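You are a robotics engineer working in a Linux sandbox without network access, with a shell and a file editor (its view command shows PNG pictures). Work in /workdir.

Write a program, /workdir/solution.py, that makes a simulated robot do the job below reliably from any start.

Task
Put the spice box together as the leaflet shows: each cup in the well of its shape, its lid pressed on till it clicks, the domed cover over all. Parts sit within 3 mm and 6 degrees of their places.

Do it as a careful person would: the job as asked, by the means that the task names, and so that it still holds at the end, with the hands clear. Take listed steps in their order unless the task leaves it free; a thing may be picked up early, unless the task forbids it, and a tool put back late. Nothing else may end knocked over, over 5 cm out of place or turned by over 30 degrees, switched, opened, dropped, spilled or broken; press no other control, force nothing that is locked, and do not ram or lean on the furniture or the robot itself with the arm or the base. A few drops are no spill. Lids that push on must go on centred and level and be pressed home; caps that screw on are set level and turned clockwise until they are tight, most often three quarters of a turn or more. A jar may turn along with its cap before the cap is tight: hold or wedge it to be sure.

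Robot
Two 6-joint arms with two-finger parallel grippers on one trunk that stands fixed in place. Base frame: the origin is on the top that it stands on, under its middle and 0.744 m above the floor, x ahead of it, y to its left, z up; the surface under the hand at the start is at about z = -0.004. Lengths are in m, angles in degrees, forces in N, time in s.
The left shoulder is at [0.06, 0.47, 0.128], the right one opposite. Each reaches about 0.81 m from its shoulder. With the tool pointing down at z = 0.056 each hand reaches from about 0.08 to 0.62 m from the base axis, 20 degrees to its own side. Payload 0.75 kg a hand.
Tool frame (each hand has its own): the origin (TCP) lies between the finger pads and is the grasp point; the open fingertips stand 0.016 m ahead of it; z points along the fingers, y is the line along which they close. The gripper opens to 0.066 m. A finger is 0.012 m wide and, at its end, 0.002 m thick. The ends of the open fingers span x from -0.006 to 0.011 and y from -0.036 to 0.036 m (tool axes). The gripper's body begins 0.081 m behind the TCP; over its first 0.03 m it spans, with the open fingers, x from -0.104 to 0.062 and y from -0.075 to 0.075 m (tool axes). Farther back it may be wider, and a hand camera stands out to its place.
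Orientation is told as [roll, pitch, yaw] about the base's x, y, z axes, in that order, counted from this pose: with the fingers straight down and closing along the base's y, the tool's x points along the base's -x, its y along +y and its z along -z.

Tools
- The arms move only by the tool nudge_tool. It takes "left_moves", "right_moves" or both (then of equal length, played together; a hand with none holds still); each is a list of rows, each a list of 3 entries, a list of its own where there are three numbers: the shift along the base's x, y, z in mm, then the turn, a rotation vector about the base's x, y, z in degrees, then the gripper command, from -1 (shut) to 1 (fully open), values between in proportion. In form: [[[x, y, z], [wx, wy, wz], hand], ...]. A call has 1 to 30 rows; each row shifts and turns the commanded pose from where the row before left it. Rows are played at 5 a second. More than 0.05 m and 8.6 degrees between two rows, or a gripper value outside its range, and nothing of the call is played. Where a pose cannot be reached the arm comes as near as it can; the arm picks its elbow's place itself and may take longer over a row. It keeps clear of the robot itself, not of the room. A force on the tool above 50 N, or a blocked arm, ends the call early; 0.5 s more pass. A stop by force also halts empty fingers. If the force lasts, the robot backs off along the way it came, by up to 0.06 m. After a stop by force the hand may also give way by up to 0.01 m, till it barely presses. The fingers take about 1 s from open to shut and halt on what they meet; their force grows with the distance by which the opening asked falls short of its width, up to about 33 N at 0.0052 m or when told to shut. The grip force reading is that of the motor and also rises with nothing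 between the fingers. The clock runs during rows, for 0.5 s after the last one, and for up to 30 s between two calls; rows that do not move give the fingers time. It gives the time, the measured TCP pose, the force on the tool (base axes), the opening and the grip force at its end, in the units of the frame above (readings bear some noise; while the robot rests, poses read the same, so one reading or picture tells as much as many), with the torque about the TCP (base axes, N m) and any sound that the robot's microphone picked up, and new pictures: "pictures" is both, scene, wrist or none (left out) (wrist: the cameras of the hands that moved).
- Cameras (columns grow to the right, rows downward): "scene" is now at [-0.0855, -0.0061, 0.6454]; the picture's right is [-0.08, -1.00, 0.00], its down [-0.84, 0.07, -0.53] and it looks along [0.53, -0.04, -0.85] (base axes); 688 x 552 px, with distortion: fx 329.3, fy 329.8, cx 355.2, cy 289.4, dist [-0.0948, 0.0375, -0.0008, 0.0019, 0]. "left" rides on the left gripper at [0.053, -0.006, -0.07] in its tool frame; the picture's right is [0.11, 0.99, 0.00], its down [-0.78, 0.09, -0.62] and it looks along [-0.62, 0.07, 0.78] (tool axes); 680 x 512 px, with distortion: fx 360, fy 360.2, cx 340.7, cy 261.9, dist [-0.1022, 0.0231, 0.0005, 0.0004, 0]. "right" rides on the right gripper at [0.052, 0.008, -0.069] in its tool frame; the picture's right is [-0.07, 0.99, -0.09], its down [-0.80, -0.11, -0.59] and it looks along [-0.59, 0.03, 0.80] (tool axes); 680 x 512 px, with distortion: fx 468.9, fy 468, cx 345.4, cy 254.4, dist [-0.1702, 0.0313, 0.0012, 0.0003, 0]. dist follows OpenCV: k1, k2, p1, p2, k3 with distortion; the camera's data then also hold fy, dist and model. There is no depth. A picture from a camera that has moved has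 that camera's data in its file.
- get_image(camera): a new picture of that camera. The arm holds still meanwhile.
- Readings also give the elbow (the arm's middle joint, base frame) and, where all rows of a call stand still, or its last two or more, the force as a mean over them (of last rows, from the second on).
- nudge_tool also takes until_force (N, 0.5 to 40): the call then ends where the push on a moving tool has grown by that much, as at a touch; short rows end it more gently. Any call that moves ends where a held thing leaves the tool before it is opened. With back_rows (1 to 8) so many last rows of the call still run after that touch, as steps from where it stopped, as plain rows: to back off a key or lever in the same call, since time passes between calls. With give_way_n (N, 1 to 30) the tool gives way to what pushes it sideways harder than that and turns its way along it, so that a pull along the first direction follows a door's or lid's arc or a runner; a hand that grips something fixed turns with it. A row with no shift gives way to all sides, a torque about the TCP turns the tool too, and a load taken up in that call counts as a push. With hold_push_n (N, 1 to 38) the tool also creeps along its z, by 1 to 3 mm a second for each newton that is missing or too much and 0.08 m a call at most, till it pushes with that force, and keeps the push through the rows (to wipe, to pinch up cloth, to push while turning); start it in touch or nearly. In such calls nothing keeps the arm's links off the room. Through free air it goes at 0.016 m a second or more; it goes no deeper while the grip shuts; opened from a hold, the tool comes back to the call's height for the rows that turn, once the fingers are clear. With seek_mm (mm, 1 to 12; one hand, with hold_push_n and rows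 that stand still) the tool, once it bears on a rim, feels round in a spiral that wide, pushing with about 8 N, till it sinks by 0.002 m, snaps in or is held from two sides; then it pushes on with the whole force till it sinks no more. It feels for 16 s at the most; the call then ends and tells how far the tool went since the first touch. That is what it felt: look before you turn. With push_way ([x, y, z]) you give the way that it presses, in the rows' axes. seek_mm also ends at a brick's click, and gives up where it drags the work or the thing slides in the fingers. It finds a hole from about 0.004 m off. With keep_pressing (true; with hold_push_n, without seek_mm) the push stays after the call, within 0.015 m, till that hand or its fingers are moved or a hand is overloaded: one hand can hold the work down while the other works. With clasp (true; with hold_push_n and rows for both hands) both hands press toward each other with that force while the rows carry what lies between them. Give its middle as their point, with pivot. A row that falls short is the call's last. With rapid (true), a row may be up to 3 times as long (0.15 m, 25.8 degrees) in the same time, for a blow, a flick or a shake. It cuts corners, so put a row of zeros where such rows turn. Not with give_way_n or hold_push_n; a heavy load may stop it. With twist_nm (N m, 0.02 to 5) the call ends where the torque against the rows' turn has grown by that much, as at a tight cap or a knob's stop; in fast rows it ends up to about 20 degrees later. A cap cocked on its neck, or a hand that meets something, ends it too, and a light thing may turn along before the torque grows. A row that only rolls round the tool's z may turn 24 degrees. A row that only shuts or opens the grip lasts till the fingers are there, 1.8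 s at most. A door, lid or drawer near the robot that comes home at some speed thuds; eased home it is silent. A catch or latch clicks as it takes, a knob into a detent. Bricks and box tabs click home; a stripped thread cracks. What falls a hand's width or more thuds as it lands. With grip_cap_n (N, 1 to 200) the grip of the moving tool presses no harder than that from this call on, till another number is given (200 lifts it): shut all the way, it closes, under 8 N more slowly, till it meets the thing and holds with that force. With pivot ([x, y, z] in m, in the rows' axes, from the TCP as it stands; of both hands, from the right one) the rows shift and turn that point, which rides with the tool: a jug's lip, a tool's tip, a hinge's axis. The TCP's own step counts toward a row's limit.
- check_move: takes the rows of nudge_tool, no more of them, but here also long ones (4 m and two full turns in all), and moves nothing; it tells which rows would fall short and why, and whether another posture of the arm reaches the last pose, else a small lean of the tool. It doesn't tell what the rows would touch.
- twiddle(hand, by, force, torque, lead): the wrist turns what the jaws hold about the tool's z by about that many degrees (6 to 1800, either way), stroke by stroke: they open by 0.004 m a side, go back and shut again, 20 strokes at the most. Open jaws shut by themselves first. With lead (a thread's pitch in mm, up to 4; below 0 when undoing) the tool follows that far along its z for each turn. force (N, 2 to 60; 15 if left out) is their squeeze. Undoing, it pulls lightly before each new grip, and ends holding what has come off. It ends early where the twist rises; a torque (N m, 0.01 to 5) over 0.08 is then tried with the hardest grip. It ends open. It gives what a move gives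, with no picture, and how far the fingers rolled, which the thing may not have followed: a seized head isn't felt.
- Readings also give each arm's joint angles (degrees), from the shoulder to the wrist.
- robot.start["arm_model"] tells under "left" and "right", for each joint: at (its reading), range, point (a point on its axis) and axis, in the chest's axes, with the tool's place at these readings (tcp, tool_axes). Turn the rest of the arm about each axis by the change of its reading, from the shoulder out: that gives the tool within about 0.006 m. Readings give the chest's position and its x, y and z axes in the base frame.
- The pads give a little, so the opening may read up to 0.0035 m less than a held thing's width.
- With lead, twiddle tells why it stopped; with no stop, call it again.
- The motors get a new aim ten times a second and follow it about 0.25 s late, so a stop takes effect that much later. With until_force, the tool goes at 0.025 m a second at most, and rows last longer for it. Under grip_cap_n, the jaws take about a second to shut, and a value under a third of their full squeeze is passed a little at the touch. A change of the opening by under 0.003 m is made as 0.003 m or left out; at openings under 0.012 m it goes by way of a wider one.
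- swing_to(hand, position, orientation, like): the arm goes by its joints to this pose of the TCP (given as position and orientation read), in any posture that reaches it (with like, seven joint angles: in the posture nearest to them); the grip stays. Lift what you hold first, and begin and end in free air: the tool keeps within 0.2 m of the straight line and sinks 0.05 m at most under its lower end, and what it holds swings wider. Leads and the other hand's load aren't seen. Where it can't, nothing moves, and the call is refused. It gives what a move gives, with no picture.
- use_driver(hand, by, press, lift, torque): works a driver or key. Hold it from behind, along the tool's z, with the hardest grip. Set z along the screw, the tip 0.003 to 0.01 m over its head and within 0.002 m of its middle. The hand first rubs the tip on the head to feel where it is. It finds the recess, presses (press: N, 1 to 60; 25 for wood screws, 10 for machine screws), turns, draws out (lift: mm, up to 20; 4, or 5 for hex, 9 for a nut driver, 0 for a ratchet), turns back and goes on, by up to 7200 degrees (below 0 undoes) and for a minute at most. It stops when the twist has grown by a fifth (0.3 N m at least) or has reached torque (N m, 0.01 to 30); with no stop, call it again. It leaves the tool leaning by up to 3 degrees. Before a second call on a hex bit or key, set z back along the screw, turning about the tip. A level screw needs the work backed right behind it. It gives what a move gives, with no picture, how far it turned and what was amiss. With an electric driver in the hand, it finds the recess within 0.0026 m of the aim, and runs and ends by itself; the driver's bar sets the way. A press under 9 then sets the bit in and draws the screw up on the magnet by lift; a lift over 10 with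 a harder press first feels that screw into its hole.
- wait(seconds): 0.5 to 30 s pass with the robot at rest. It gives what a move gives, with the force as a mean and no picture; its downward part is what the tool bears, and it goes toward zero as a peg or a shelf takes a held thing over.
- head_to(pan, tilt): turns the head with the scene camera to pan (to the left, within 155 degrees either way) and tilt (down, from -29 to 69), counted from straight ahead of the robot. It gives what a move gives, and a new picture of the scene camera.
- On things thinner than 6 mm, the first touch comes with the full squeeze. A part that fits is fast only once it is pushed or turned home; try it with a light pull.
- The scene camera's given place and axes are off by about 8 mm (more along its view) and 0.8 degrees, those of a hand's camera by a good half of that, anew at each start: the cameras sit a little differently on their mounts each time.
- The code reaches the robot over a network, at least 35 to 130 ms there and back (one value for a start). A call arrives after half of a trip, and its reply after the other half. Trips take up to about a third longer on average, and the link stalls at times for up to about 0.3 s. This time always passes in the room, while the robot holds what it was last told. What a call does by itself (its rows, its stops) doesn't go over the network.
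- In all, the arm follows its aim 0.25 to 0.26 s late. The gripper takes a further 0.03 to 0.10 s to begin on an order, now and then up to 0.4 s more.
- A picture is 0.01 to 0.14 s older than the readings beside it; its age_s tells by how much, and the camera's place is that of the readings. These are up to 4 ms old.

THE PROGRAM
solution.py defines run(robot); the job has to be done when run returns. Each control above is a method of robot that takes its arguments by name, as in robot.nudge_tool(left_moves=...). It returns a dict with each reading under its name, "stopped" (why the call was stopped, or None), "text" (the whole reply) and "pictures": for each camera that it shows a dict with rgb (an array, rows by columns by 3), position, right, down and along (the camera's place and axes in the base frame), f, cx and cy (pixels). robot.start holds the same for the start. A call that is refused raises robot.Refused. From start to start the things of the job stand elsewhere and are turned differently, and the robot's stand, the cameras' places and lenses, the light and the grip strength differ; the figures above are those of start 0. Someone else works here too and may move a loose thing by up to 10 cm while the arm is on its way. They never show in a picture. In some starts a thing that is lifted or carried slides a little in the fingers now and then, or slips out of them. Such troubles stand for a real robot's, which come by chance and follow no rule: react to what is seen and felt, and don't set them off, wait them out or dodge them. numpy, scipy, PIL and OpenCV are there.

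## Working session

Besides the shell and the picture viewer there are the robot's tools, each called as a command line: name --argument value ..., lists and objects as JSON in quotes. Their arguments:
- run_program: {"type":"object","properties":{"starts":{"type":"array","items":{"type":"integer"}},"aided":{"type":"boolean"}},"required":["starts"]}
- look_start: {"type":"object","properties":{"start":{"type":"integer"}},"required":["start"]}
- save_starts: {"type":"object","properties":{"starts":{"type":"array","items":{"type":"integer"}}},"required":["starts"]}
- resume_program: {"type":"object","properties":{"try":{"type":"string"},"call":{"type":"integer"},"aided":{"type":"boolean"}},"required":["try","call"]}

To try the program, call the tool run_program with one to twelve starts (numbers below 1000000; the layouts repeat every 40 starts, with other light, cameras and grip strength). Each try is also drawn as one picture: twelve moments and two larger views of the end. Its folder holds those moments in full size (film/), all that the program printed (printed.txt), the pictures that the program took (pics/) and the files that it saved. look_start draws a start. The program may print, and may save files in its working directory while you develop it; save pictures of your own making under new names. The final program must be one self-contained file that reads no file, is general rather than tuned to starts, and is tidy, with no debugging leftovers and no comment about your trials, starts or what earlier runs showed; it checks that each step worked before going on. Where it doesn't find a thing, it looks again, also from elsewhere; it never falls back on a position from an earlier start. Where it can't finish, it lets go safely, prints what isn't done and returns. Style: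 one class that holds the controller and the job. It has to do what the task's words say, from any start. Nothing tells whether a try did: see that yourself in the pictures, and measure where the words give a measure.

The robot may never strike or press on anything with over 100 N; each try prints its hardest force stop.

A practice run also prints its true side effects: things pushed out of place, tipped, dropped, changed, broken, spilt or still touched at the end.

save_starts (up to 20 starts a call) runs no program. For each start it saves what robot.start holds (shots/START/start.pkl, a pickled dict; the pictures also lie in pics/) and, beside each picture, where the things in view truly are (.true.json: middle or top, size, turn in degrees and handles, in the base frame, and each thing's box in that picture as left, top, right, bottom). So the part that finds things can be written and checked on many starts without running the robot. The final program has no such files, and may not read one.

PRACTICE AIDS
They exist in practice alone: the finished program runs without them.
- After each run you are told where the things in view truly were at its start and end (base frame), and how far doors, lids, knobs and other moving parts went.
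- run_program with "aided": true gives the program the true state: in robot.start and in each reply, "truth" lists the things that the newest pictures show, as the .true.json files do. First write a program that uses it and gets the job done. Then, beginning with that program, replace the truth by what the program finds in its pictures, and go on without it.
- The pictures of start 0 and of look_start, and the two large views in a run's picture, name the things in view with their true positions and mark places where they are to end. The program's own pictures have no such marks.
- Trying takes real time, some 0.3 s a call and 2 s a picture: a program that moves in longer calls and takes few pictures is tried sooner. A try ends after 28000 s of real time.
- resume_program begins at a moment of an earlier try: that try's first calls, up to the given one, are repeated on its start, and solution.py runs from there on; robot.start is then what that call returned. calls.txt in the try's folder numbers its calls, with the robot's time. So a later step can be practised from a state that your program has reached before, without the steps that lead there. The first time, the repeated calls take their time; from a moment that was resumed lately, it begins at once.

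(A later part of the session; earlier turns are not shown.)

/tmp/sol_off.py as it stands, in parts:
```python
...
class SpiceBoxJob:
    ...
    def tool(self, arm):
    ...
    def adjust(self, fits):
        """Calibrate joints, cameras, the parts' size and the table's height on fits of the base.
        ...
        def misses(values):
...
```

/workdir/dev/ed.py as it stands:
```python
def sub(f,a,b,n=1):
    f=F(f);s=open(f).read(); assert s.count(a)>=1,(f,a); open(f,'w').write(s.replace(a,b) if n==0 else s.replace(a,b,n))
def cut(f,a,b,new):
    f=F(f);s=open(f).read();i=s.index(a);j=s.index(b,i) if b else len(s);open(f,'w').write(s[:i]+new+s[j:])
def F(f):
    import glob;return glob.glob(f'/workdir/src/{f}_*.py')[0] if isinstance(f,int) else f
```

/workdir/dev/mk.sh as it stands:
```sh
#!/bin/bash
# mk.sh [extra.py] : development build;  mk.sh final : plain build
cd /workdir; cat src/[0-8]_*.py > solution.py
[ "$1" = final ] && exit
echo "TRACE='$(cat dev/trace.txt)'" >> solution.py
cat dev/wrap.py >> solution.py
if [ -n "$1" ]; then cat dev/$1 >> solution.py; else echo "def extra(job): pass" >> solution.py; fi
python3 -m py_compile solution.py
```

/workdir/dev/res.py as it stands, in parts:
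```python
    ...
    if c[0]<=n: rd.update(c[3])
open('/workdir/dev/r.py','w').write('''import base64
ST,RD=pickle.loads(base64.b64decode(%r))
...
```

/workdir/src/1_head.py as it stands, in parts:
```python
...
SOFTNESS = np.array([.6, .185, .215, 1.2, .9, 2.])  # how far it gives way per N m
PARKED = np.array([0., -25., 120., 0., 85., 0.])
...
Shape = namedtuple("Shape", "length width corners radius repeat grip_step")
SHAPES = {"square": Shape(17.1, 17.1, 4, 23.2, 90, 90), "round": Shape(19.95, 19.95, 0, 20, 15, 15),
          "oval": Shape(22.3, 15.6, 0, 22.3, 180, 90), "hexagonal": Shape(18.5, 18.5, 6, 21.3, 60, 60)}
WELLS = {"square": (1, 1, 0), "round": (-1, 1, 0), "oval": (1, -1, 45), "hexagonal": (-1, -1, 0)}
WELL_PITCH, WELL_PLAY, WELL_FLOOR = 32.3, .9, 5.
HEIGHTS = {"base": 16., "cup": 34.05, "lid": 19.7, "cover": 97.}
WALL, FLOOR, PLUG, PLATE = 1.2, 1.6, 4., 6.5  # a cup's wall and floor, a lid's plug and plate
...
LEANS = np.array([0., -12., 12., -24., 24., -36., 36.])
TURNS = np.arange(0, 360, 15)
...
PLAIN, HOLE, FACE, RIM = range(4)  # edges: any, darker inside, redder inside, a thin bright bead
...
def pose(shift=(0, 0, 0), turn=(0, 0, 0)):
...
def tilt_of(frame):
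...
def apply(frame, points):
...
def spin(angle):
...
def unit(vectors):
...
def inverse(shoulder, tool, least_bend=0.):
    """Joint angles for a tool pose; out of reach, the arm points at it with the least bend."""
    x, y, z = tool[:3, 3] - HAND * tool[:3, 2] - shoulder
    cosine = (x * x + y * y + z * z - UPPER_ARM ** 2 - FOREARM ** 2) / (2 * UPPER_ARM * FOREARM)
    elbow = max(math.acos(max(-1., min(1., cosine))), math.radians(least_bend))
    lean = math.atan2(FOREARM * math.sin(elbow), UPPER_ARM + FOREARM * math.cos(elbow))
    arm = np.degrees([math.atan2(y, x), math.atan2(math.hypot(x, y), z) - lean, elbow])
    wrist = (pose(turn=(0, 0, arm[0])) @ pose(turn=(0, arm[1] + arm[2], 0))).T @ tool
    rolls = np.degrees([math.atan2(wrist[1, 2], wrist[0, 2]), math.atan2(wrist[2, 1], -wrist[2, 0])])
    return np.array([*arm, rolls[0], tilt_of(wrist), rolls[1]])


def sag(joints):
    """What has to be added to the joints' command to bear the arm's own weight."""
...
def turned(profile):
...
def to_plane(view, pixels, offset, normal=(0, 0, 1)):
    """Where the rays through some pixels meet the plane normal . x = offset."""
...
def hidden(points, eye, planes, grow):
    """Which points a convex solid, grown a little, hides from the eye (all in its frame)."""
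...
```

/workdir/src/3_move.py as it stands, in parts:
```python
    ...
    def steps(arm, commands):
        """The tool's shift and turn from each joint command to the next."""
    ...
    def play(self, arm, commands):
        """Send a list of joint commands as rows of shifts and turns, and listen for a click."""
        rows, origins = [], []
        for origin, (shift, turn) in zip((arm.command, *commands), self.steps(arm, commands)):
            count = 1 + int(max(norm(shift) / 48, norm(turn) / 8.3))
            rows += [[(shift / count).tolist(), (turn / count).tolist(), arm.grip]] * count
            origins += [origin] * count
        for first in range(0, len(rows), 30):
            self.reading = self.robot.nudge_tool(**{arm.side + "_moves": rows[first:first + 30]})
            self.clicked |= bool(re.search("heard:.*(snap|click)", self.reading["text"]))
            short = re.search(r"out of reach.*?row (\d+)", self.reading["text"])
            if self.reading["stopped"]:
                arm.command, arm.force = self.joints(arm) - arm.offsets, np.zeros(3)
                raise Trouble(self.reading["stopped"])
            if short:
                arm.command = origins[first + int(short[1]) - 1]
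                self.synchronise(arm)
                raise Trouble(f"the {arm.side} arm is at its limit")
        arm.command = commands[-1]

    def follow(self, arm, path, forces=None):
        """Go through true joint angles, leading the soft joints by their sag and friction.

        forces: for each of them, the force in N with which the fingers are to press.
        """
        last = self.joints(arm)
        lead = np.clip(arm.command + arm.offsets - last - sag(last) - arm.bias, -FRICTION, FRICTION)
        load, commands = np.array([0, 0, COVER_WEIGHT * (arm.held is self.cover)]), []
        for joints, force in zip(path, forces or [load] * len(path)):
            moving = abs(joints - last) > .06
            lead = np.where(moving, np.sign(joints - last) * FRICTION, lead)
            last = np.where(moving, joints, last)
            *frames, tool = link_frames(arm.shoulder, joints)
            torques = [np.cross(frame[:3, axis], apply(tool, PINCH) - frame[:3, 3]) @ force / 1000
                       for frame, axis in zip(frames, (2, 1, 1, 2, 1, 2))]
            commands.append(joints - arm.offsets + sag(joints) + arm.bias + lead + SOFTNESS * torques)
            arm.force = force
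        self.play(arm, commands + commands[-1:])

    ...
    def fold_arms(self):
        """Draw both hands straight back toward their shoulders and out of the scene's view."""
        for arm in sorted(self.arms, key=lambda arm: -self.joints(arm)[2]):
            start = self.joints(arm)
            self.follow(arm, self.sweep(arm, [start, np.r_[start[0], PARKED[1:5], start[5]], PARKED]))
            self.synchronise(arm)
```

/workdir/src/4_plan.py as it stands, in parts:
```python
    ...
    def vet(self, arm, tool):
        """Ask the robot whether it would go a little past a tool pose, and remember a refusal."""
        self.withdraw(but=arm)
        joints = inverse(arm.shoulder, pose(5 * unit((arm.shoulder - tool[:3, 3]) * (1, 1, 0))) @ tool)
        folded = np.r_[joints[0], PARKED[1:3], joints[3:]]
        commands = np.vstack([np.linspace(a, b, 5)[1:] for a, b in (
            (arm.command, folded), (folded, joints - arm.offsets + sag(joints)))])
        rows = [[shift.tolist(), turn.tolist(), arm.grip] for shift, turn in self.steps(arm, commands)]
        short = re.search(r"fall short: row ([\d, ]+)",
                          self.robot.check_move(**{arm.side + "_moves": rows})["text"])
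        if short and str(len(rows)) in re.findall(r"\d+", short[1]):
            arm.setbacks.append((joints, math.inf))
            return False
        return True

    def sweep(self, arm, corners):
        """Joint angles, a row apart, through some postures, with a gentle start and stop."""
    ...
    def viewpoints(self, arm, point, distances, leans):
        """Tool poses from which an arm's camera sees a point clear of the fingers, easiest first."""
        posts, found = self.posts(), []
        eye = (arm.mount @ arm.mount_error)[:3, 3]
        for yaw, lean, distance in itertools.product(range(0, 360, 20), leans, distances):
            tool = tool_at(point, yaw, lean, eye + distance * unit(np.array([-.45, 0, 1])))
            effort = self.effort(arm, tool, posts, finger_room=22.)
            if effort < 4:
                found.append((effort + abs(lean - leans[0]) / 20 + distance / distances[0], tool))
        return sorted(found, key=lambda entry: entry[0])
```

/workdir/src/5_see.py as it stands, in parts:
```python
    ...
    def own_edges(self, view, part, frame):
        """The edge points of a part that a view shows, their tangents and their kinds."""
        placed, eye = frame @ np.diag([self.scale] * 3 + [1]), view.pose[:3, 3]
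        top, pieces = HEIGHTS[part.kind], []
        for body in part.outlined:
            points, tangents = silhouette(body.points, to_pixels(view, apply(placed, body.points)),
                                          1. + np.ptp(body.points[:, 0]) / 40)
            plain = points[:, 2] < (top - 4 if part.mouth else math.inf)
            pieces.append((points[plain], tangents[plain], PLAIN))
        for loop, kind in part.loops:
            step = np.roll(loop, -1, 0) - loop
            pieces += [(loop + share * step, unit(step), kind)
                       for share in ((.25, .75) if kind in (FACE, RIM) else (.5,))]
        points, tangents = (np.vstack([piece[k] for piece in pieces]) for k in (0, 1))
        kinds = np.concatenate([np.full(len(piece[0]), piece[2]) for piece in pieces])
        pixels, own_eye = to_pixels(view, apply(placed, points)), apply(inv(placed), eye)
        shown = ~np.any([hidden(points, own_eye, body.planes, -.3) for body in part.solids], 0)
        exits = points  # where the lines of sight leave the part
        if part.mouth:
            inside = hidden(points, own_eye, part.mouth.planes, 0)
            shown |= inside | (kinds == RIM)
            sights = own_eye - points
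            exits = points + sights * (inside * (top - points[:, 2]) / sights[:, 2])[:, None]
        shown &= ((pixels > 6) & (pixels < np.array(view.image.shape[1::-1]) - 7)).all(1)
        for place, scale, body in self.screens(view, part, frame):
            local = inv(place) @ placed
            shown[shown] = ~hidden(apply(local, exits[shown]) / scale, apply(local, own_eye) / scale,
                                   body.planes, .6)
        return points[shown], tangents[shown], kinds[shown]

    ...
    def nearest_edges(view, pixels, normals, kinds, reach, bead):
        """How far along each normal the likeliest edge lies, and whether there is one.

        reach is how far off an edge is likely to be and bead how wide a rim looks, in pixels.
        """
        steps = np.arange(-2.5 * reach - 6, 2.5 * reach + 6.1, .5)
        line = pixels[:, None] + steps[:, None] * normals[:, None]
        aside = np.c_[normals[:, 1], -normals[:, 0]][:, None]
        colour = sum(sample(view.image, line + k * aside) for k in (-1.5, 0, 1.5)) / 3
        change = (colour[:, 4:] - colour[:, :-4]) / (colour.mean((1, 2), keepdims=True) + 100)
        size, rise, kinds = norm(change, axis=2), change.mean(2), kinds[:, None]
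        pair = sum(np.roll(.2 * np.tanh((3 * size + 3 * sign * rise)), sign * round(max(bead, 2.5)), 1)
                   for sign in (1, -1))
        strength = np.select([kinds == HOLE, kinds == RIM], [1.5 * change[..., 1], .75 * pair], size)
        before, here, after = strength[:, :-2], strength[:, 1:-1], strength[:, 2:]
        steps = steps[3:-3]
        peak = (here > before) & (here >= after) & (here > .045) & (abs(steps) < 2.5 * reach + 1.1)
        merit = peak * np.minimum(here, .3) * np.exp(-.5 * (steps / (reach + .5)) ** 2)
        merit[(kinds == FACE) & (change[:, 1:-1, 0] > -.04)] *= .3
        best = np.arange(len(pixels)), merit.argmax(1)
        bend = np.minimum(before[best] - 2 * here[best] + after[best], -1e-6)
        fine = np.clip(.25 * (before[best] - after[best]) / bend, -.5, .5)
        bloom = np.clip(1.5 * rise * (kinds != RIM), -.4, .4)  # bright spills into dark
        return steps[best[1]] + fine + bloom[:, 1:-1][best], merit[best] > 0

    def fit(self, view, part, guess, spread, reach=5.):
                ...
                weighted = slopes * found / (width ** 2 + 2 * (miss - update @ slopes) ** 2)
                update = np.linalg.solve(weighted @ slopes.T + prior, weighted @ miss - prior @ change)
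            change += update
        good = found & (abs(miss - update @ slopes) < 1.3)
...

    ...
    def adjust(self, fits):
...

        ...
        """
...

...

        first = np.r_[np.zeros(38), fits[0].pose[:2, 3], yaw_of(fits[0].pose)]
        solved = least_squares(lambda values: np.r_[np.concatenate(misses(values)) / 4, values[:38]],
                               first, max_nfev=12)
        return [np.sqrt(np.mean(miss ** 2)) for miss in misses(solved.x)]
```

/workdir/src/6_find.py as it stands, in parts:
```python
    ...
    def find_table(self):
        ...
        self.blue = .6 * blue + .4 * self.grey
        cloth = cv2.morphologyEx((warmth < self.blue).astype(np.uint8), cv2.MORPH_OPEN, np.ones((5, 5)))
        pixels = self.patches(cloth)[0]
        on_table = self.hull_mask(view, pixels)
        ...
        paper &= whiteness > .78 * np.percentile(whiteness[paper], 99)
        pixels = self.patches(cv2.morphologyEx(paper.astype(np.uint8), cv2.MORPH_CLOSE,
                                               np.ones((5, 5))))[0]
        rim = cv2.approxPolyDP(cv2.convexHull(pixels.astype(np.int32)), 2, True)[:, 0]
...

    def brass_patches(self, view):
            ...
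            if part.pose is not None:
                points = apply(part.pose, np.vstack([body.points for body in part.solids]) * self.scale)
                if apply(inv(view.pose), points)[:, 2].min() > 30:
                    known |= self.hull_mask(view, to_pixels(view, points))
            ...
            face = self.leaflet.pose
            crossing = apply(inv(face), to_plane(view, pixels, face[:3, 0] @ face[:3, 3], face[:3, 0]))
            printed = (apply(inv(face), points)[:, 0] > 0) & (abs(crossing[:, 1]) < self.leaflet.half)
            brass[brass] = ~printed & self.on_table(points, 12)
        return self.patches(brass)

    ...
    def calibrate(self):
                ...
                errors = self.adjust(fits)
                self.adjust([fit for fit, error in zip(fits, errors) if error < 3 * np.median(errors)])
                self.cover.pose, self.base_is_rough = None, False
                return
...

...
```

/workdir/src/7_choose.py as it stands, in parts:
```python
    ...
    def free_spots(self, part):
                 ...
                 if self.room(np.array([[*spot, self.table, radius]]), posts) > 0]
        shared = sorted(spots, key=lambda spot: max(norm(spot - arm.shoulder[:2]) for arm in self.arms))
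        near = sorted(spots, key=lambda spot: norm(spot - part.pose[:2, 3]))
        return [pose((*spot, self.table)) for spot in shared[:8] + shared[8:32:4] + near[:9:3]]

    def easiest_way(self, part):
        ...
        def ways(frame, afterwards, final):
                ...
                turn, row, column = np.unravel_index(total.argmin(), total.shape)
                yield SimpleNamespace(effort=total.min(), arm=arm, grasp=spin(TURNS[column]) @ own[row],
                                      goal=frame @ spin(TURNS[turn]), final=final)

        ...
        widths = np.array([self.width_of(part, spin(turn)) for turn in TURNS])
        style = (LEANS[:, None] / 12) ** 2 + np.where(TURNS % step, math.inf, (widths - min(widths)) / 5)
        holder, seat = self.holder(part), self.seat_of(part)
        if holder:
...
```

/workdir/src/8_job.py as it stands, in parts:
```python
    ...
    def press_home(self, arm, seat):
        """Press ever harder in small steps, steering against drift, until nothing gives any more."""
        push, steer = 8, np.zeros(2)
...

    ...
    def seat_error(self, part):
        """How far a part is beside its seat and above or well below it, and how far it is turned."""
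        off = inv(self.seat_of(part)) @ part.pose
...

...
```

```bash
cd /workdir/dev; cat > /tmp/e.py <<'E'
import sys;sys.path.insert(0,'/workdir/dev')
from ed import *
cut(1,'SHAPES = ','WELLS = ','''SHAPES = {"square": Shape(17.1, 17.1, 4, 23.2, 90, 90),
          "round": Shape(19.95, 19.95, 0, 20, 15, 15),
          "oval": Shape(22.3, 15.6, 0, 22.3, 180, 90),
          "hexagonal": Shape(18.5, 18.5, 6, 21.3, 60, 60)}  # in the leaflet's order
''')
cut(1,'    rolls = np.degrees(','\n\ndef sag','''    rolls = np.degrees(np.arctan2([wrist[1, 2], wrist[2, 1]], [wrist[0, 2], -wrist[2, 0]]))
    return np.array([*arm, rolls[0], tilt_of(wrist), rolls[1]])
''')
sub(3,'''            commands.append(joints - arm.offsets + sag(joints) + arm.bias + lead + SOFTNESS * torques)
''','''            extra = sag(joints) + arm.bias + lead + SOFTNESS * torques
            commands.append(joints - arm.offsets + extra)
''')
sub(3,'''            self.follow(arm, self.sweep(arm, [start, np.r_[start[0], PARKED[1:5], start[5]], PARKED]))
''','''            drawn_in = np.r_[start[0], PARKED[1:5], start[5]]
            self.follow(arm, self.sweep(arm, [start, drawn_in, PARKED]))
''')
sub(4,'''        joints = inverse(arm.shoulder, pose(5 * unit((arm.shoulder - tool[:3, 3]) * (1, 1, 0))) @ tool)
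''','''        inward = unit((arm.shoulder - tool[:3, 3]) * (1, 1, 0))
        joints = inverse(arm.shoulder, pose(5 * inward) @ tool)
''')
sub(4,'arm.grip] for shift, turn in self.steps(arm, commands)]','arm.grip]\n                for shift, turn in self.steps(arm, commands)]')
sub(4,'''"""Tool poses from which an arm's camera sees a point clear of the fingers, easiest first."""''','''"""Tool poses from which a camera sees a point clear of the fingers, easiest first."""''')
sub(5,'''            local = inv(place) @ placed
            shown[shown] = ~hidden(apply(local, exits[shown]) / scale, apply(local, own_eye) / scale,
                                   body.planes, .6)
''','''            local = apply(inv(place) @ placed, np.vstack([own_eye, exits[shown]])) / scale
            shown[shown] = ~hidden(local[1:], local[0], body.planes, .6)
''')
cut(5,'        pair = sum(','        before, here','''        pair = sum(np.roll(.15 * np.tanh(3 * (size + sign * rise)), sign * round(max(bead, 2.5)), 1)
                   for sign in (1, -1))
        strength = np.select([kinds == HOLE, kinds == RIM], [1.5 * change[..., 1], pair], size)
''')
sub(5,'''update = np.linalg.solve(weighted @ slopes.T + prior, weighted @ miss - prior @ change)''','''update = np.linalg.solve(weighted @ slopes.T + prior,
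                                         weighted @ miss - prior @ change)''')
cut(5,'        solved = least_squares(','        return [np.sqrt','''        solved = least_squares(lambda trial: np.r_[np.concatenate(misses(trial)) / 4, trial[:38]],
                               first, max_nfev=12)
'''.replace('trial','guess'))
sub(6,'''        cloth = cv2.morphologyEx((warmth < self.blue).astype(np.uint8), cv2.MORPH_OPEN, np.ones((5, 5)))
''','''        kernel = np.ones((5, 5))
        cloth = cv2.morphologyEx((warmth < self.blue).astype(np.uint8), cv2.MORPH_OPEN, kernel)
''')
sub(6,'''cv2.MORPH_CLOSE,
                                               np.ones((5, 5))))[0]''','cv2.MORPH_CLOSE, kernel))[0]')
sub(6,'''                points = apply(part.pose, np.vstack([body.points for body in part.solids]) * self.scale)
''','''                points = np.vstack([body.points for body in part.solids])
                points = apply(part.pose, points * self.scale)
''')
cut(6,'            crossing = apply(inv(face)','            brass[brass] =','''            crossings = to_plane(view, pixels, face[:3, 0] @ face[:3, 3], face[:3, 0])
            printed = abs(apply(inv(face), crossings)[:, 1]) < self.leaflet.half
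            printed &= apply(inv(face), points)[:, 0] > 0
''')
sub(6,'''                self.adjust([fit for fit, error in zip(fits, errors) if error < 3 * np.median(errors)])
''','''                self.adjust(list(itertools.compress(fits, errors < 3 * np.median(errors))))
''')
sub(5,'return [np.sqrt(np.mean(miss ** 2)) for miss in misses(solved.x)]','return np.sqrt([np.mean(miss ** 2) for miss in misses(solved.x)])')
sub(7,'''        shared = sorted(spots, key=lambda spot: max(norm(spot - arm.shoulder[:2]) for arm in self.arms))
''','''        shared = sorted(spots, key=lambda spot: max(norm(spot - foot[:2]) for foot in feet))
''')
cut(7,'                yield SimpleNamespace(effort','\n        grip = ','''                yield SimpleNamespace(effort=total.min(), arm=arm, goal=frame @ spin(TURNS[turn]),
                                      grasp=spin(TURNS[column]) @ own[row], final=final)
''')
sub(7,'''        style = (LEANS[:, None] / 12) ** 2 + np.where(TURNS % step, math.inf, (widths - min(widths)) / 5)
''','''        style = ((LEANS[:, None] / 12) ** 2
                 + np.where(TURNS % step, math.inf, (widths - min(widths)) / 5))
''')
sub(8,'"""Press ever harder in small steps, steering against drift, until nothing gives any more."""','"""Press harder in small steps, steering against drift, until nothing gives any more."""')
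sub(8,'"""How far a part is beside its seat and above or well below it, and how far it is turned."""','"""How far a part is beside its seat, above or well below it, and turned or tilted."""')
E
python3 /tmp/e.py; ./mk.sh final; awk 'length>100{print FILENAME":"FNR": "length}' ../src/*.py; sed -n '100,330p' ../src/6_find.py; sed -n '85,290p' ../src/8_job.py; ./mk.sh
```

```text
    def scan(self, view):
        """Find the base and the cover in a picture, and return the places of the other patches."""
        for part, swing, least in ((self.base, 180, .7), (self.cover, 0, .5), (self.base, 180, .7)):
            fits = []
            for pixels in self.brass_patches(view) if part.pose is None else []:
                points = to_plane(view, pixels, self.table + .45 * HEIGHTS[part.kind])[:, :2]
                for middle in disc_middles(points, 82):
                    guess = self.search(view, part, pose((*middle, self.table)), 36, swing)
                    fits.append(self.fit(view, part, guess, (9, 9, 4, .5, .5, 5), 2.))
            best = max(fits, key=lambda fit: fit.quality, default=None)
            if best and best.quality > least:
                self.set_pose(part, raised(best.pose, self.table - best.pose[2, 3]))
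                self.base_is_rough |= part is self.base
        return [to_plane(view, pixels, self.table + 15).mean(0)
                for pixels in self.brass_patches(view)]

    def scan_scene(self):
        """Look over the table with the arms out of the way; unknown things are kept as strays."""
        if self.cover.pose is None:
            self.lift_hands()
        self.withdraw()
        view = self.picture()
        self.watch(view, self.parts)
        self.strays = self.scan(view)
        return view

    def set_pose(self, part, frame):
        """Note where a part stands, or None if it is lost; what is on the base goes along."""
        part.pose = None if frame is None else upright(frame)
        for other in self.parts[1:]:
            if other.on_base is not None and part is self.base:
                other.pose = None if frame is None else part.pose @ other.on_base

    def calibration_views(self, arm):
        """Fits of the base from postures that differ as much as the room allows."""
        top = apply(self.base.pose, np.array([0, 0, HEIGHTS["base"]]))
        tools = [tool for _, tool in self.viewpoints(arm, top, (185, 250), (0, -18, 15, -36, 28))]
        if not tools:
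            raise Trouble(f"the {arm.side} hand has no view of the base")
        postures = np.array([inverse(arm.shoulder, tool) for tool in tools])
        chosen = [0]
        while len(chosen) < min(9, len(tools)):
            apart = norm((postures[:, None] - postures[chosen]) * (2, 2, 2, 2, 2, .6), axis=2)
            chosen.append(apart.min(1).argmax())
        fits = []
        for index in sorted(chosen, key=lambda index: postures[index, 5]):
            self.travel(arm, tools[index])
            view = self.picture(arm)
            guess = self.search(view, self.base, self.base.pose, 42, 6)
            fit = self.fit(view, self.base, guess, (20, 20, 15, 6, 6, 6), 10.)
            if fit.quality > .8 and fit.count > 90:
                fits.append(fit)
        return fits

    def calibrate(self):
        """Learn how arms and cameras differ from their readings, with the base as the gauge."""
        for least in (6, 5, 4, 3):
            self.base.pose = self.cover.pose = None
            view = self.scan_scene()
            if self.base.pose is None:
                continue
            before = self.fit(view, self.base, self.base.pose, (9, 9, 9, 1, 1, 5), 2.)
            left, right = (self.calibration_views(arm) for arm in self.arms)
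            self.withdraw()
            after = self.fit(self.picture(), self.base, before.pose, (9, 9, 1, .2, .2, 5), 2.)
            unmoved = after.quality > .7 and norm((after.pose - before.pose)[:2, 3]) < 2
            if unmoved and min(len(left), len(right)) >= least:
                fits = [before, *left, *right]
                errors = self.adjust(fits)
                self.adjust(list(itertools.compress(fits, errors < 3 * np.median(errors))))
                self.cover.pose, self.base_is_rough = None, False
                return
        raise Trouble("the base cannot be measured")

    def look_at(self, point, distances, choice=0):
        """A picture of a point by the free hand that gets there most easily."""
        options = [(effort, arm, tool) for arm in self.arms if not arm.held
                   for effort, tool in self.viewpoints(arm, point, distances, (-10, 5, -25, 20))]
        if not options:
            return None
        options.sort(key=lambda option: option[0])
        _, arm, tool = options[min(choice, len(options) - 1)]
        self.travel(arm, tool)
        return self.picture(arm)

    def missing(self):
        return [part for part in self.parts if part.pose is None]

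    def identify(self, view, spots, radius, spread):
        """Tell which of the missing cups and lids stands within a radius of one of some spots."""
        fits = []
        for part, spot in itertools.product(self.missing(), spots):
            if part.shape:
                guess = self.search(view, part, pose(spot), radius, part.repeat // 30 * 15)
                fits.append(self.fit(view, part, guess, spread, 4.))
        best = max(fits, key=lambda fit: fit.quality * (fit.count > 70), default=None)
        if best and best.quality > .75 and best.count > 70:
            self.set_pose(best.part, best.pose)

    def inspect(self, spots, choice=0):
        """Take a close look at some spots on the table, as long as a part is missing."""
        for spot in sorted(spots, key=lambda spot: spot[1]):
            view = self.missing() and self.look_at(spot, (165, 220), choice)
            if view:
                self.identify(view, [(*spot[:2], self.table)], 24, (4, 4, 1.5, .5, .5, 6))

    def look_around(self, part):
        """Search with the hands' cameras on the base, and then all over the table."""
        view = self.base.pose is not None and self.look_at(self.base.pose[:3, 3], (200, 250))
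        if view:
            levels = [raised(self.base.pose, height)[:3, 3] for height in (8, 16, 37)]
            self.identify(view, levels, 70, (4, 4, 4, 5, 5, 6))
            if part.kind == "cup" and part.pose is not None and self.seat_error(part)[0] < 4:
                part.on_base = inv(self.base.pose) @ part.pose
        grid = np.mgrid[-30:550:190, -475:500:190].reshape(2, -1).T
        for spot in grid[self.on_table(grid, 0)]:
            view = part.pose is None and self.look_at((*spot, self.table), (280, 220))
            if view:
                self.inspect(self.scan(view))

    def find(self, part):
        """Make sure of the places of a part and the base, looking again and from elsewhere."""
        self.watch(self.picture(), self.parts)
        for choice in (0, 5, 10):
            if self.missing():
                self.scan_scene()
                self.inspect(self.strays, choice)
        for needed in (self.base, part):
            if needed.pose is None:
                self.look_around(needed)
            if needed.pose is None:
                raise Trouble(f"the {needed.name} is not to be found")
        if not self.missing():
            self.strays = []
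        view = self.base_is_rough and self.look_at(self.base.pose[:3, 3], (200, 250))
        if view:
            self.track(view, self.base, 24)
        self.base_is_rough = False

    def track(self, view, part, radius):
        """Measure a standing part anew, which must be within a radius of where it was."""
        guess = self.search(view, part, part.pose, radius) if radius > 3 else part.pose
        fit = self.refit(view, part, guess, (radius / 3, radius / 3, .7, .2, .2, 3), 5.)
        if fit.quality < .55 or fit.count < 10 + radius:
            self.set_pose(part, None)
            raise Trouble(f"the {part.name} is not where it was")
        self.set_pose(part, fit.pose)

    def track_seated(self, view, part):
        """Measure where a part sits within the play of its seat."""
        guess = raised(part.pose, (self.seat_of(part) - part.pose)[2, 3])
        fit = self.fit(view, part, guess, (.5, .5, .15, .3, .3, 1. if part.repeat > 15 else .1), 3.)
        part.pose = fit.pose if fit.quality > .6 and fit.count > 40 else guess
        part.on_base = inv(self.base.pose) @ part.pose

    def track_held(self, view):
        """Measure how a part sits in the fingers, also after it has slid."""
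        arm, part = view.arm, view.arm.held
        spread = (2, 2, 2, 4, 4, 5)
        best = self.refit(view, part, part.pose, spread, 8.)
        if best.quality < .78:
            pinch, wanted = view.tool @ pose(PINCH), best.quality + .08
            for aside, down, tilt in itertools.product((0, -4, 4), range(-8, 17, 4), (0, -12, 12)):
                guess = pinch @ pose((aside, 0, 0), (0, tilt, 0)) @ inv(pinch) @ part.pose
                fit = self.fit(view, part, raised(guess, -down), spread, 10.)
                if fit.quality > max(wanted, best.quality):
                    best = fit
        if best.quality < .55:
            raise Trouble(f"the {part.name} does not show in the fingers")
        part.pose, arm.in_hand = best.pose, inv(view.tool) @ best.pose


    def let_go(self, arm):
        part = arm.held
        self.set_grip(arm, self.opening(arm) + GAPE)
        arm.held = None
        self.rise(arm, part)

    def set_down(self, arm, goal):
        part = arm.held
        self.travel(arm, raised(goal, 30) @ inv(arm.in_hand))
        self.track_held(self.picture(arm))
        self.bring_over(arm, goal, 6, 3., 3.)
        self.press(arm, goal, 0, 3.)
        self.ease_off(arm)
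        part.pose = goal
        self.let_go(arm)
        self.track(self.picture(arm), part, 12)

    def put_in(self, arm, turn):
        """Bring the held part over its seat, work it in and let go if it has gone in."""
        part = arm.held
        _, hover, entry, pushes = HANDLING[part.kind]
        entry, planned = entry * self.scale, arm.in_hand
        self.travel(arm, raised(self.seat_of(part) @ turn, hover) @ inv(arm.in_hand))
        for height in (hover - 5 if part is self.cover else 21, entry + 4):
            view = self.picture(arm)
            self.track_held(view)
            if tilt_of(inv(planned) @ arm.in_hand) > 5:
                raise Trouble(f"the {part.name} has tilted in the fingers")
            if part is not self.cover:
                self.track(view, self.base, 3)
            if part.kind == "lid":
                self.track_seated(view, self.cups[part.shape])
            goal = self.seat_of(part) @ turn
            self.bring_over(arm, goal, height, 1.2, 3.)
        self.bring_over(arm, goal, entry + 4, .8, 2.)
        self.clicked = False
        with contextlib.suppress(Trouble):  # a stop ends the pressing; what came of it is checked
            self.feel_in(arm, goal)
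            for push in pushes:
                if not self.clicked:
                    self.press(arm, goal, self.height_over(arm, goal) - 2, push)
            self.ease_off(arm)
        if part.kind == "lid":
            part.pose, part.seated = goal, self.clicked
            if not self.clicked:
                raise Trouble(f"the {part.name} does not click")
        else:
            self.track_held(self.picture(arm))
            aside, height, turned_by = self.seat_error(part)
            if aside > 6 or height > (2.5 if part is self.cover else entry - 1) or turned_by > 9:
                raise Trouble(f"the {part.name} does not go in")
        part.on_base = inv(self.base.pose) @ part.pose
        self.let_go(arm)
        if part.kind != "cup":
            self.check_seated(arm, part)

    def seat_error(self, part):
        """How far a part is beside its seat, above or well below it, and turned or tilted."""
        off = inv(self.seat_of(part)) @ part.pose
        yaw = yaw_of(off)
        fitting = yaw if part.repeat == 15 else round(yaw / part.repeat) * part.repeat
        return norm(off[:2, 3]), max(off[2, 3], -3 - off[2, 3]), norm(turn_of(off @ spin(-fitting)))

    def look_over(self, arm, part):
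        """Measure a part that was put in; one that has gone astray is to be taken anew."""
        view = self.picture(arm)
        if part is not self.cover:
            self.track(view, self.base, 8)
        fit = self.refit(view, part, part.pose, (2, 2, 2, 3, 3, 4), 8.)
        part.pose, part.on_base = fit.pose, inv(self.base.pose) @ fit.pose
        aside, _, turned_by = self.seat_error(part)
        if not part.seated and (fit.quality < .55 or aside > 6 or turned_by > 11):
            part.on_base = None
            self.set_pose(part, None if fit.quality < .55 else fit.pose)
            raise Trouble(f"the {part.name} has not stayed in its place")
        return view

    def check_seated(self, arm, part):
        """A cup that is not home is to be pressed twice more before it is taken out again."""
        view = self.look_over(arm, part)
        _, height, turned_by = self.seat_error(part)
        slack = 1. if part.presses == 1 else 1.4
        if not part.seated and (height > 1.8 * slack or turned_by > 3.2 * slack):
            if part.presses % 3 == 0:
                part.on_base, part.pose = None, upright(part.pose)
            raise Trouble(f"the {part.name} is not quite home")
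        part.seated = True
        self.track_seated(view, part)

    def recover(self):
        """After trouble: give up what is not held fast, and lift the hands clear."""
        for arm in self.arms:
            part = arm.held
            arm.setbacks.append((self.joints(arm), SETBACK_EFFORT))
            self.base_is_rough |= part is self.cover
            if part and self.opening(arm) < 6:
                part.pose = arm.held = None
            if not arm.held and arm.grip == -1:
                self.set_grip(arm, self.opening(arm) + GAPE)
        self.lift_hands()

    def put_away(self):
        """Set down on the table whatever is still held, and park the arms."""
        for arm in self.arms:
            if arm.held:
                spots = self.free_spots(arm.held)
                table = np.vstack([self.efforts(arm, arm.held, spot, [inv(arm.in_hand)], False)
                                   for spot in spots])
                row, column = np.unravel_index(table.argmin(), table.shape)
                self.set_down(arm, spots[row] @ spin(TURNS[column]))
        self.withdraw()

    # ---- The job

    def advance(self, part):
        """Bring a part one step on: to its seat, or to where it can be taken anew."""
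        self.find(part)
        way = self.plan(part)
        arm, turn = way.arm, inv(self.seat_of(part)) @ way.goal
        if part.on_base is not None:
            self.travel(arm, hovering(part, part.pose @ way.grasp))
            if part.kind == "cup":
                self.press_cup(arm, part)
            self.check_seated(arm, part)
            return
        if not arm.held:
            if part is self.cover and way.final and self.seat_error(part)[0] > 150:
                self.travel(arm, raised(way.goal @ way.grasp, 25))
                self.track(self.picture(arm), self.base, 8)
            self.take(arm, part, way.grasp)
        if way.final:
            self.put_in(arm, turn)
        else:
            self.set_down(arm, way.goal)

    def prepare(self):
        self.fold_arms()
        self.robot.head_to(pan=0, tilt=60)
        self.find_table()

    def survey(self):
        self.calibrate()
        self.find_table()

    def install(self, part):
        for _ in range(6):
            if part.seated:
                return
            self.advance(part)
        raise Trouble(f"the {part.name} gets no nearer to its place")

    def attempt(self, step, *arguments):
        """Do a step, recovering from trouble and trying again. Returns whether it worked."""
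        for _ in range(8):
            try:
                step(*arguments)
                return True
            except (Trouble, self.robot.Refused) as trouble:
                print("Trouble:", trouble)
            with contextlib.suppress(Trouble, self.robot.Refused):
                self.recover()
        return False

    def run(self):
        if self.attempt(self.prepare) and self.attempt(self.survey):
            for part in self.parts[1:]:
                if not self.attempt(self.install, part):
                    break
        self.attempt(self.put_away)
        undone = [part.name for part in self.parts if not part.seated]
        print("Not in place: " + ", ".join(undone) if undone else "The spice box is put together.")


def run(robot):
    SpiceBoxJob(robot).run()
```

run_program --starts '[51,52,53,54,56,57,58,59,80,13]' --aided true

```text
start 51: the program ran to its end; ended at 800 s after 607 calls; force stops 0; side effects: none; picture: runs/023_start51/film.png
truly, at the start (base frame, m): spice box base middle [0.371, -0.091, 0.0], turned 169.0 degrees; round spice cup middle [0.42, 0.07, 0.009], turned -45.0 degrees; square spice cup middle [0.383, 0.18, 0.009], turned -102.0 degrees; hexagonal spice cup middle [0.16, 0.149, 0.009], turned -44.0 degrees; oval spice cup middle [0.224, 0.274, 0.009], turned 145.0 degrees; domed cover middle [0.332, -0.371, 0.041], turned -175.0 degrees; round copper lid middle [0.157, -0.152, 0.002], turned -155.0 degrees; square copper lid middle [0.005, -0.223, 0.002], turned 14.0 degrees; hexagonal copper lid middle [0.118, -0.228, 0.002], turned -136.0 degrees; oval copper lid middle [0.174, 0.024, 0.002], turned 123.0 degrees; leaflet middle [0.605, -0.139, 0.126], turned -94.0 degrees
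truly, at the end (base frame, m): spice box base middle [0.371, -0.091, 0.0], turned 169.0 degrees; round spice cup middle [0.396, -0.129, 0.014], turned 5.0 degrees; square spice cup middle [0.333, -0.117, 0.014], turned -101.0 degrees; oval spice cup middle [0.346, -0.054, 0.014], turned -146.0 degrees; domed cover middle [0.37, -0.091, 0.049], turned -141.0 degrees
Trouble: stopped in row 5 (right hand): the held thing left the tool; the commanded pose is now the measured one
The spice box is put together.

start 52: the program ran to its end; ended at 762 s after 572 calls; force stops 0; side effects: none; picture: runs/023_start52/film.png
truly, at the start (base frame, m): spice box base middle [0.298, 0.051, 0.006], turned -83.0 degrees; round spice cup middle [0.146, 0.258, 0.015], turned 134.0 degrees; square spice cup middle [0.448, 0.435, 0.015], turned -82.0 degrees; hexagonal spice cup middle [0.384, 0.225, 0.015], turned -9.0 degrees; oval spice cup middle [0.472, 0.156, 0.015], turned 99.0 degrees; domed cover middle [0.451, -0.231, 0.047], turned 161.0 degrees; round copper lid middle [0.097, -0.228, 0.008], turned 140.0 degrees; square copper lid middle [0.108, 0.034, 0.008], turned 139.0 degrees; hexagonal copper lid middle [0.433, 0.285, 0.008], turned -95.0 degrees; oval copper lid middle [0.396, -0.058, 0.008], turned -109.0 degrees; leaflet middle [0.64, 0.098, 0.121], turned -85.0 degrees
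truly, at the end (base frame, m): spice box base middle [0.298, 0.051, 0.006], turned -83.0 degrees; round spice cup middle [0.326, 0.086, 0.02], turned 129.0 degrees; square spice cup middle [0.334, 0.023, 0.02], turned -172.0 degrees; hexagonal spice cup middle [0.262, 0.08, 0.02], turned -23.0 degrees; oval spice cup middle [0.27, 0.015, 0.02], turned 143.0 degrees; domed cover middle [0.297, 0.05, 0.055], turned -176.0 degrees; round copper lid middle [0.326, 0.086, 0.043], turned 15.0 degrees; square copper lid middle [0.334, 0.023, 0.043], turned 98.0 degrees; hexagonal copper lid middle [0.262, 0.08, 0.043], turned -84.0 degrees; oval copper lid middle [0.27, 0.015, 0.043], turned 145.0 degrees
Trouble: stopped in row 5 (left hand): the held thing left the tool; the commanded pose is now the measured one
The spice box is put together.

start 53: the program ran to its end; ended at 780 s after 566 calls; force stops 1, the hardest at 50 N; side effects: none; picture: runs/023_start53/film.png
truly, at the start (base frame, m): spice box base middle [0.438, 0.017, 0.004], turned -3.0 degrees; round spice cup middle [0.43, 0.135, 0.013], turned 45.0 degrees; square spice cup middle [0.384, 0.23, 0.013], turned -97.0 degrees; hexagonal spice cup middle [0.413, 0.367, 0.013], turned 86.0 degrees; oval spice cup middle [0.342, 0.431, 0.013], turned 122.0 degrees; domed cover middle [0.365, -0.189, 0.044], turned 167.0 degrees; round copper lid middle [0.267, 0.042, 0.006], turned 23.0 degrees; square copper lid middle [0.292, -0.013, 0.006], turned -95.0 degrees; hexagonal copper lid middle [0.178, -0.35, 0.006], turned -35.0 degrees; oval copper lid middle [0.189, 0.189, 0.006], turned 76.0 degrees; leaflet middle [0.639, 0.01, 0.13], turned -94.0 degrees
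truly, at the end (base frame, m): spice box base middle [0.437, 0.017, 0.004], turned -3.0 degrees; round spice cup middle [0.408, 0.05, 0.018], turned 56.0 degrees; square spice cup middle [0.47, 0.047, 0.018], turned 176.0 degrees; hexagonal spice cup middle [0.403, -0.013, 0.018], turned 57.0 degrees; domed cover middle [0.436, 0.016, 0.052], turned 162.0 degrees; round copper lid middle [0.408, 0.05, 0.04], turned 45.0 degrees; square copper lid middle [0.47, 0.047, 0.04], turned -94.0 degrees; oval copper lid middle [0.466, -0.017, 0.04], turned -140.0 degrees
The spice box is put together.

start 54: the program ran to its end; ended at 864 s after 645 calls; force stops 1, the hardest at 50 N; side effects: none; picture: runs/023_start54/film.png
truly, at the start (base frame, m): spice box base middle [0.433, -0.06, 0.007], turned -81.0 degrees; round spice cup middle [0.221, -0.065, 0.016], turned -87.0 degrees; square spice cup middle [0.246, 0.183, 0.016], turned 153.0 degrees; hexagonal spice cup middle [0.504, 0.112, 0.016], turned -60.0 degrees; oval spice cup middle [0.22, 0.35, 0.016], turned 132.0 degrees; domed cover middle [0.478, -0.332, 0.048], turned 37.0 degrees; round copper lid middle [0.177, -0.238, 0.009], turned 78.0 degrees; square copper lid middle [0.239, -0.317, 0.009], turned -140.0 degrees; hexagonal copper lid middle [0.274, -0.406, 0.009], turned 136.0 degrees; oval copper lid middle [0.387, 0.146, 0.009], turned 105.0 degrees; leaflet middle [0.665, 0.135, 0.121], turned -83.0 degrees
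truly, at the end (base frame, m): spice box base middle [0.433, -0.06, 0.007], turned -81.0 degrees; round spice cup middle [0.46, -0.022, 0.021], turned -122.0 degrees; square spice cup middle [0.47, -0.088, 0.021], turned -171.0 degrees; hexagonal spice cup middle [0.394, -0.032, 0.021], turned -81.0 degrees; oval spice cup middle [0.404, -0.097, 0.021], turned -36.0 degrees; domed cover middle [0.432, -0.061, 0.057], turned 76.0 degrees; round copper lid middle [0.46, -0.023, 0.045], turned 28.0 degrees; square copper lid middle [0.47, -0.088, 0.045], turned -171.0 degrees; oval copper lid middle [0.404, -0.097, 0.045], turned 145.0 degrees
The spice box is put together.

start 56: the program ran to its end; ended at 708 s after 560 calls; force stops 0; side effects: none; picture: runs/023_start56/film.png
truly, at the start (base frame, m): spice box base middle [0.284, -0.016, 0.004], turned 56.0 degrees; round spice cup middle [0.414, -0.193, 0.013], turned 45.0 degrees; square spice cup middle [0.077, 0.297, 0.013], turned -11.0 degrees; hexagonal spice cup middle [0.235, -0.163, 0.013], turned -144.0 degrees; oval spice cup middle [0.109, 0.201, 0.013], turned -65.0 degrees; domed cover middle [0.419, -0.445, 0.045], turned 137.0 degrees; round copper lid middle [0.261, 0.244, 0.006], turned -119.0 degrees; square copper lid middle [0.124, -0.235, 0.006], turned -169.0 degrees; hexagonal copper lid middle [0.278, -0.484, 0.006], turned 120.0 degrees; oval copper lid middle [0.41, -0.252, 0.006], turned 13.0 degrees; leaflet middle [0.554, -0.019, 0.127], turned -83.0 degrees
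truly, at the end (base frame, m): spice box base middle [0.284, -0.017, 0.004], turned 55.0 degrees; round spice cup middle [0.238, -0.025, 0.018], turned 11.0 degrees; square spice cup middle [0.275, 0.03, 0.018], turned 55.0 degrees; hexagonal spice cup middle [0.292, -0.063, 0.018], turned -124.0 degrees; oval spice cup middle [0.33, -0.009, 0.018], turned -80.0 degrees; domed cover middle [0.283, -0.018, 0.054], turned -167.0 degrees; round copper lid middle [0.238, -0.025, 0.042], turned -139.0 degrees; square copper lid middle [0.275, 0.03, 0.042], turned 146.0 degrees; hexagonal copper lid middle [0.292, -0.063, 0.042], turned -123.0 degrees; oval copper lid middle [0.33, -0.009, 0.042], turned 102.0 degrees
The spice box is put together.

start 57: the program ran to its end; ended at 824 s after 605 calls; force stops 0; side effects: none; picture: runs/023_start57/film.png
truly, at the start (base frame, m): spice box base middle [0.344, -0.058, 0.004], turned 36.0 degrees; round spice cup middle [0.213, 0.129, 0.013], turned -91.0 degrees; square spice cup middle [0.509, 0.04, 0.013], turned -137.0 degrees; hexagonal spice cup middle [0.29, 0.138, 0.013], turned 162.0 degrees; oval spice cup middle [0.251, 0.362, 0.013], turned 112.0 degrees; domed cover middle [0.486, -0.287, 0.043], turned -5.0 degrees; round copper lid middle [0.084, -0.22, 0.005], turned 108.0 degrees; square copper lid middle [0.19, -0.132, 0.005], turned -130.0 degrees; hexagonal copper lid middle [0.324, -0.467, 0.005], turned 9.0 degrees; oval copper lid middle [0.43, 0.171, 0.005], turned -153.0 degrees; leaflet middle [0.671, -0.007, 0.121], turned -78.0 degrees
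truly, at the end (base frame, m): spice box base middle [0.345, -0.057, 0.004], turned 36.0 degrees; round spice cup middle [0.3, -0.05, 0.017], turned -115.0 degrees; square spice cup middle [0.352, -0.013, 0.017], turned 127.0 degrees; hexagonal spice cup middle [0.338, -0.101, 0.017], turned -143.0 degrees; oval spice cup middle [0.389, -0.064, 0.017], turned 81.0 degrees; domed cover middle [0.344, -0.057, 0.051], turned 31.0 degrees; round copper lid middle [0.3, -0.05, 0.04], turned 97.0 degrees; square copper lid middle [0.352, -0.013, 0.04], turned -143.0 degrees; oval copper lid middle [0.389, -0.064, 0.04], turned -98.0 degrees
The spice box is put together.

start 58: the program ran to its end; ended at 714 s after 551 calls; force stops 0; side effects: none; picture: runs/023_start58/film.png
truly, at the start (base frame, m): spice box base middle [0.361, -0.008, 0.001], turned -69.0 degrees; round spice cup middle [0.402, 0.268, 0.01], turned 100.0 degrees; square spice cup middle [0.338, 0.203, 0.01], turned 102.0 degrees; hexagonal spice cup middle [0.484, 0.012, 0.01], turned 129.0 degrees; oval spice cup middle [0.396, 0.152, 0.01], turned -78.0 degrees; domed cover middle [0.412, -0.271, 0.042], turned -176.0 degrees; round copper lid middle [0.13, -0.231, 0.003], turned 11.0 degrees; square copper lid middle [0.145, -0.117, 0.003], turned -89.0 degrees; hexagonal copper lid middle [0.262, 0.15, 0.003], turned 16.0 degrees; oval copper lid middle [0.159, 0.038, 0.003], turned 178.0 degrees; leaflet middle [0.637, -0.077, 0.127], turned -96.0 degrees
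truly, at the end (base frame, m): spice box base middle [0.362, -0.008, 0.001], turned -69.0 degrees; round spice cup middle [0.38, 0.034, 0.015], turned 76.0 degrees; square spice cup middle [0.404, -0.025, 0.015], turned 111.0 degrees; hexagonal spice cup middle [0.32, 0.01, 0.015], turned 51.0 degrees; oval spice cup middle [0.343, -0.049, 0.015], turned -24.0 degrees; domed cover middle [0.361, -0.008, 0.05], turned -140.0 degrees; round copper lid middle [0.38, 0.034, 0.038], turned 32.0 degrees; square copper lid middle [0.404, -0.025, 0.038], turned -160.0 degrees; hexagonal copper lid middle [0.32, 0.01, 0.038], turned -10.0 degrees; oval copper lid middle [0.343, -0.049, 0.038], turned 154.0 degrees
The spice box is put together.

start 59: the program ran to its end; ended at 736 s after 561 calls; force stops 0; side effects: none; picture: runs/023_start59/film.png
truly, at the start (base frame, m): spice box base middle [0.299, 0.002, 0.003], turned -117.0 degrees; round spice cup middle [0.456, -0.109, 0.012], turned 179.0 degrees; square spice cup middle [0.277, 0.17, 0.012], turned -113.0 degrees; hexagonal spice cup middle [0.455, 0.073, 0.012], turned 24.0 degrees; oval spice cup middle [0.5, 0.147, 0.012], turned 1.0 degrees; domed cover middle [0.366, -0.275, 0.045], turned 18.0 degrees; round copper lid middle [0.195, -0.287, 0.005], turned 129.0 degrees; square copper lid middle [0.228, -0.469, 0.005], turned -136.0 degrees; hexagonal copper lid middle [0.316, 0.364, 0.005], turned -8.0 degrees; oval copper lid middle [0.175, 0.071, 0.005], turned 120.0 degrees; leaflet middle [0.613, -0.113, 0.121], turned -100.0 degrees
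truly, at the end (base frame, m): spice box base middle [0.299, 0.002, 0.003], turned -117.0 degrees; round spice cup middle [0.344, 0.017, 0.017], turned -133.0 degrees; square spice cup middle [0.314, -0.042, 0.017], turned 153.0 degrees; hexagonal spice cup middle [0.284, 0.047, 0.017], turned 64.0 degrees; oval spice cup middle [0.254, -0.012, 0.017], turned 109.0 degrees; domed cover middle [0.299, 0.001, 0.053], turned 36.0 degrees; round copper lid middle [0.344, 0.017, 0.041], turned 132.0 degrees; square copper lid middle [0.314, -0.042, 0.041], turned -116.0 degrees; hexagonal copper lid middle [0.284, 0.047, 0.041], turned -55.0 degrees; oval copper lid middle [0.254, -0.012, 0.041], turned 107.0 degrees
Trouble: the square lid is not where it was
The spice box is put together.

start 80: the program ran to its end; ended at 873 s after 673 calls; force stops 0; side effects: none; picture: runs/023_start80/film.png
truly, at the start (base frame, m): spice box base middle [0.155, -0.007, 0.003], turned 12.0 degrees; round spice cup middle [0.219, 0.346, 0.012], turned -72.0 degrees; square spice cup middle [0.09, 0.151, 0.012], turned 101.0 degrees; hexagonal spice cup middle [0.314, 0.013, 0.012], turned 30.0 degrees; oval spice cup middle [0.294, 0.22, 0.012], turned -147.0 degrees; domed cover middle [0.272, -0.248, 0.043], turned -70.0 degrees; round copper lid middle [0.17, 0.233, 0.005], turned 120.0 degrees; square copper lid middle [0.152, -0.274, 0.005], turned 27.0 degrees; hexagonal copper lid middle [0.305, -0.045, 0.005], turned 57.0 degrees; oval copper lid middle [0.051, -0.289, 0.005], turned 82.0 degrees; leaflet middle [0.508, 0.073, 0.126], turned -91.0 degrees
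truly, at the end (base frame, m): spice box base middle [0.146, 0.001, 0.003], turned 11.0 degrees; round spice cup middle [0.109, 0.026, 0.017], turned -109.0 degrees; square spice cup middle [0.171, 0.038, 0.017], turned 12.0 degrees; hexagonal spice cup middle [0.121, -0.036, 0.017], turned 131.0 degrees; oval spice cup middle [0.183, -0.024, 0.017], turned 56.0 degrees; domed cover middle [0.146, 0.001, 0.051], turned -29.0 degrees; round copper lid middle [0.109, 0.026, 0.04], turned 96.0 degrees; square copper lid middle [0.171, 0.038, 0.04], turned 101.0 degrees; oval copper lid middle [0.183, -0.024, 0.04], turned 57.0 degrees
Trouble: the round cup is not quite home
Trouble: the round cup is not quite home
Trouble: the round cup is not quite home
Trouble: the base is not where it was
Trouble: the hexagonal cup has tilted in the fingers
The spice box is put together.

start 13: the program ran to its end; ended at 494 s after 347 calls; force stops 1, the hardest at 50 N; side effects: none; picture: runs/023_start13/film.png
truly, at the start (base frame, m): spice box base middle [0.438, 0.017, 0.004], turned -3.0 degrees; round spice cup middle [0.43, 0.135, 0.013], turned 45.0 degrees; square spice cup middle [0.384, 0.23, 0.013], turned -97.0 degrees; hexagonal spice cup middle [0.413, 0.367, 0.013], turned 86.0 degrees; oval spice cup middle [0.342, 0.431, 0.013], turned 122.0 degrees; domed cover middle [0.365, -0.189, 0.044], turned 167.0 degrees; round copper lid middle [0.267, 0.042, 0.006], turned 23.0 degrees; square copper lid middle [0.292, -0.013, 0.006], turned -95.0 degrees; hexagonal copper lid middle [0.178, -0.35, 0.006], turned -35.0 degrees; oval copper lid middle [0.189, 0.189, 0.006], turned 76.0 degrees; leaflet middle [0.639, 0.01, 0.13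], turned -94.0 degrees
truly, at the end (base frame, m): spice box base middle [0.438, 0.017, 0.004], turned -3.0 degrees; round spice cup middle [0.408, 0.05, 0.018], turned 42.0 degrees; square spice cup middle [0.472, 0.048, 0.019], turned -93.0 degrees; hexagonal spice cup middle [0.413, 0.367, 0.013], turned 86.0 degrees; oval spice cup middle [0.342, 0.431, 0.013], turned 122.0 degrees; domed cover middle [0.365, -0.189, 0.044], turned 167.0 degrees; round copper lid middle [0.267, 0.042, 0.006], turned 23.0 degrees; square copper lid middle [0.292, -0.013, 0.006], turned -95.0 degrees; hexagonal copper lid middle [0.178, -0.35, 0.006], turned -35.0 degrees; oval copper lid middle [0.189, 0.189, 0.006], turned 76.0 degrees
Trouble: the left hand does not get where it should
Trouble: the left hand does not get where it should
Trouble: the left hand does not get where it should
Trouble: the left hand does not get where it should
Trouble: the left hand does not get where it should
Trouble: the left hand does not get where it should
Trouble: the left hand does not get where it should
Trouble: the left hand does not get where it should
Not in place: oval cup, hexagonal cup, square lid, round lid, oval lid, hexagonal lid, cover
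```

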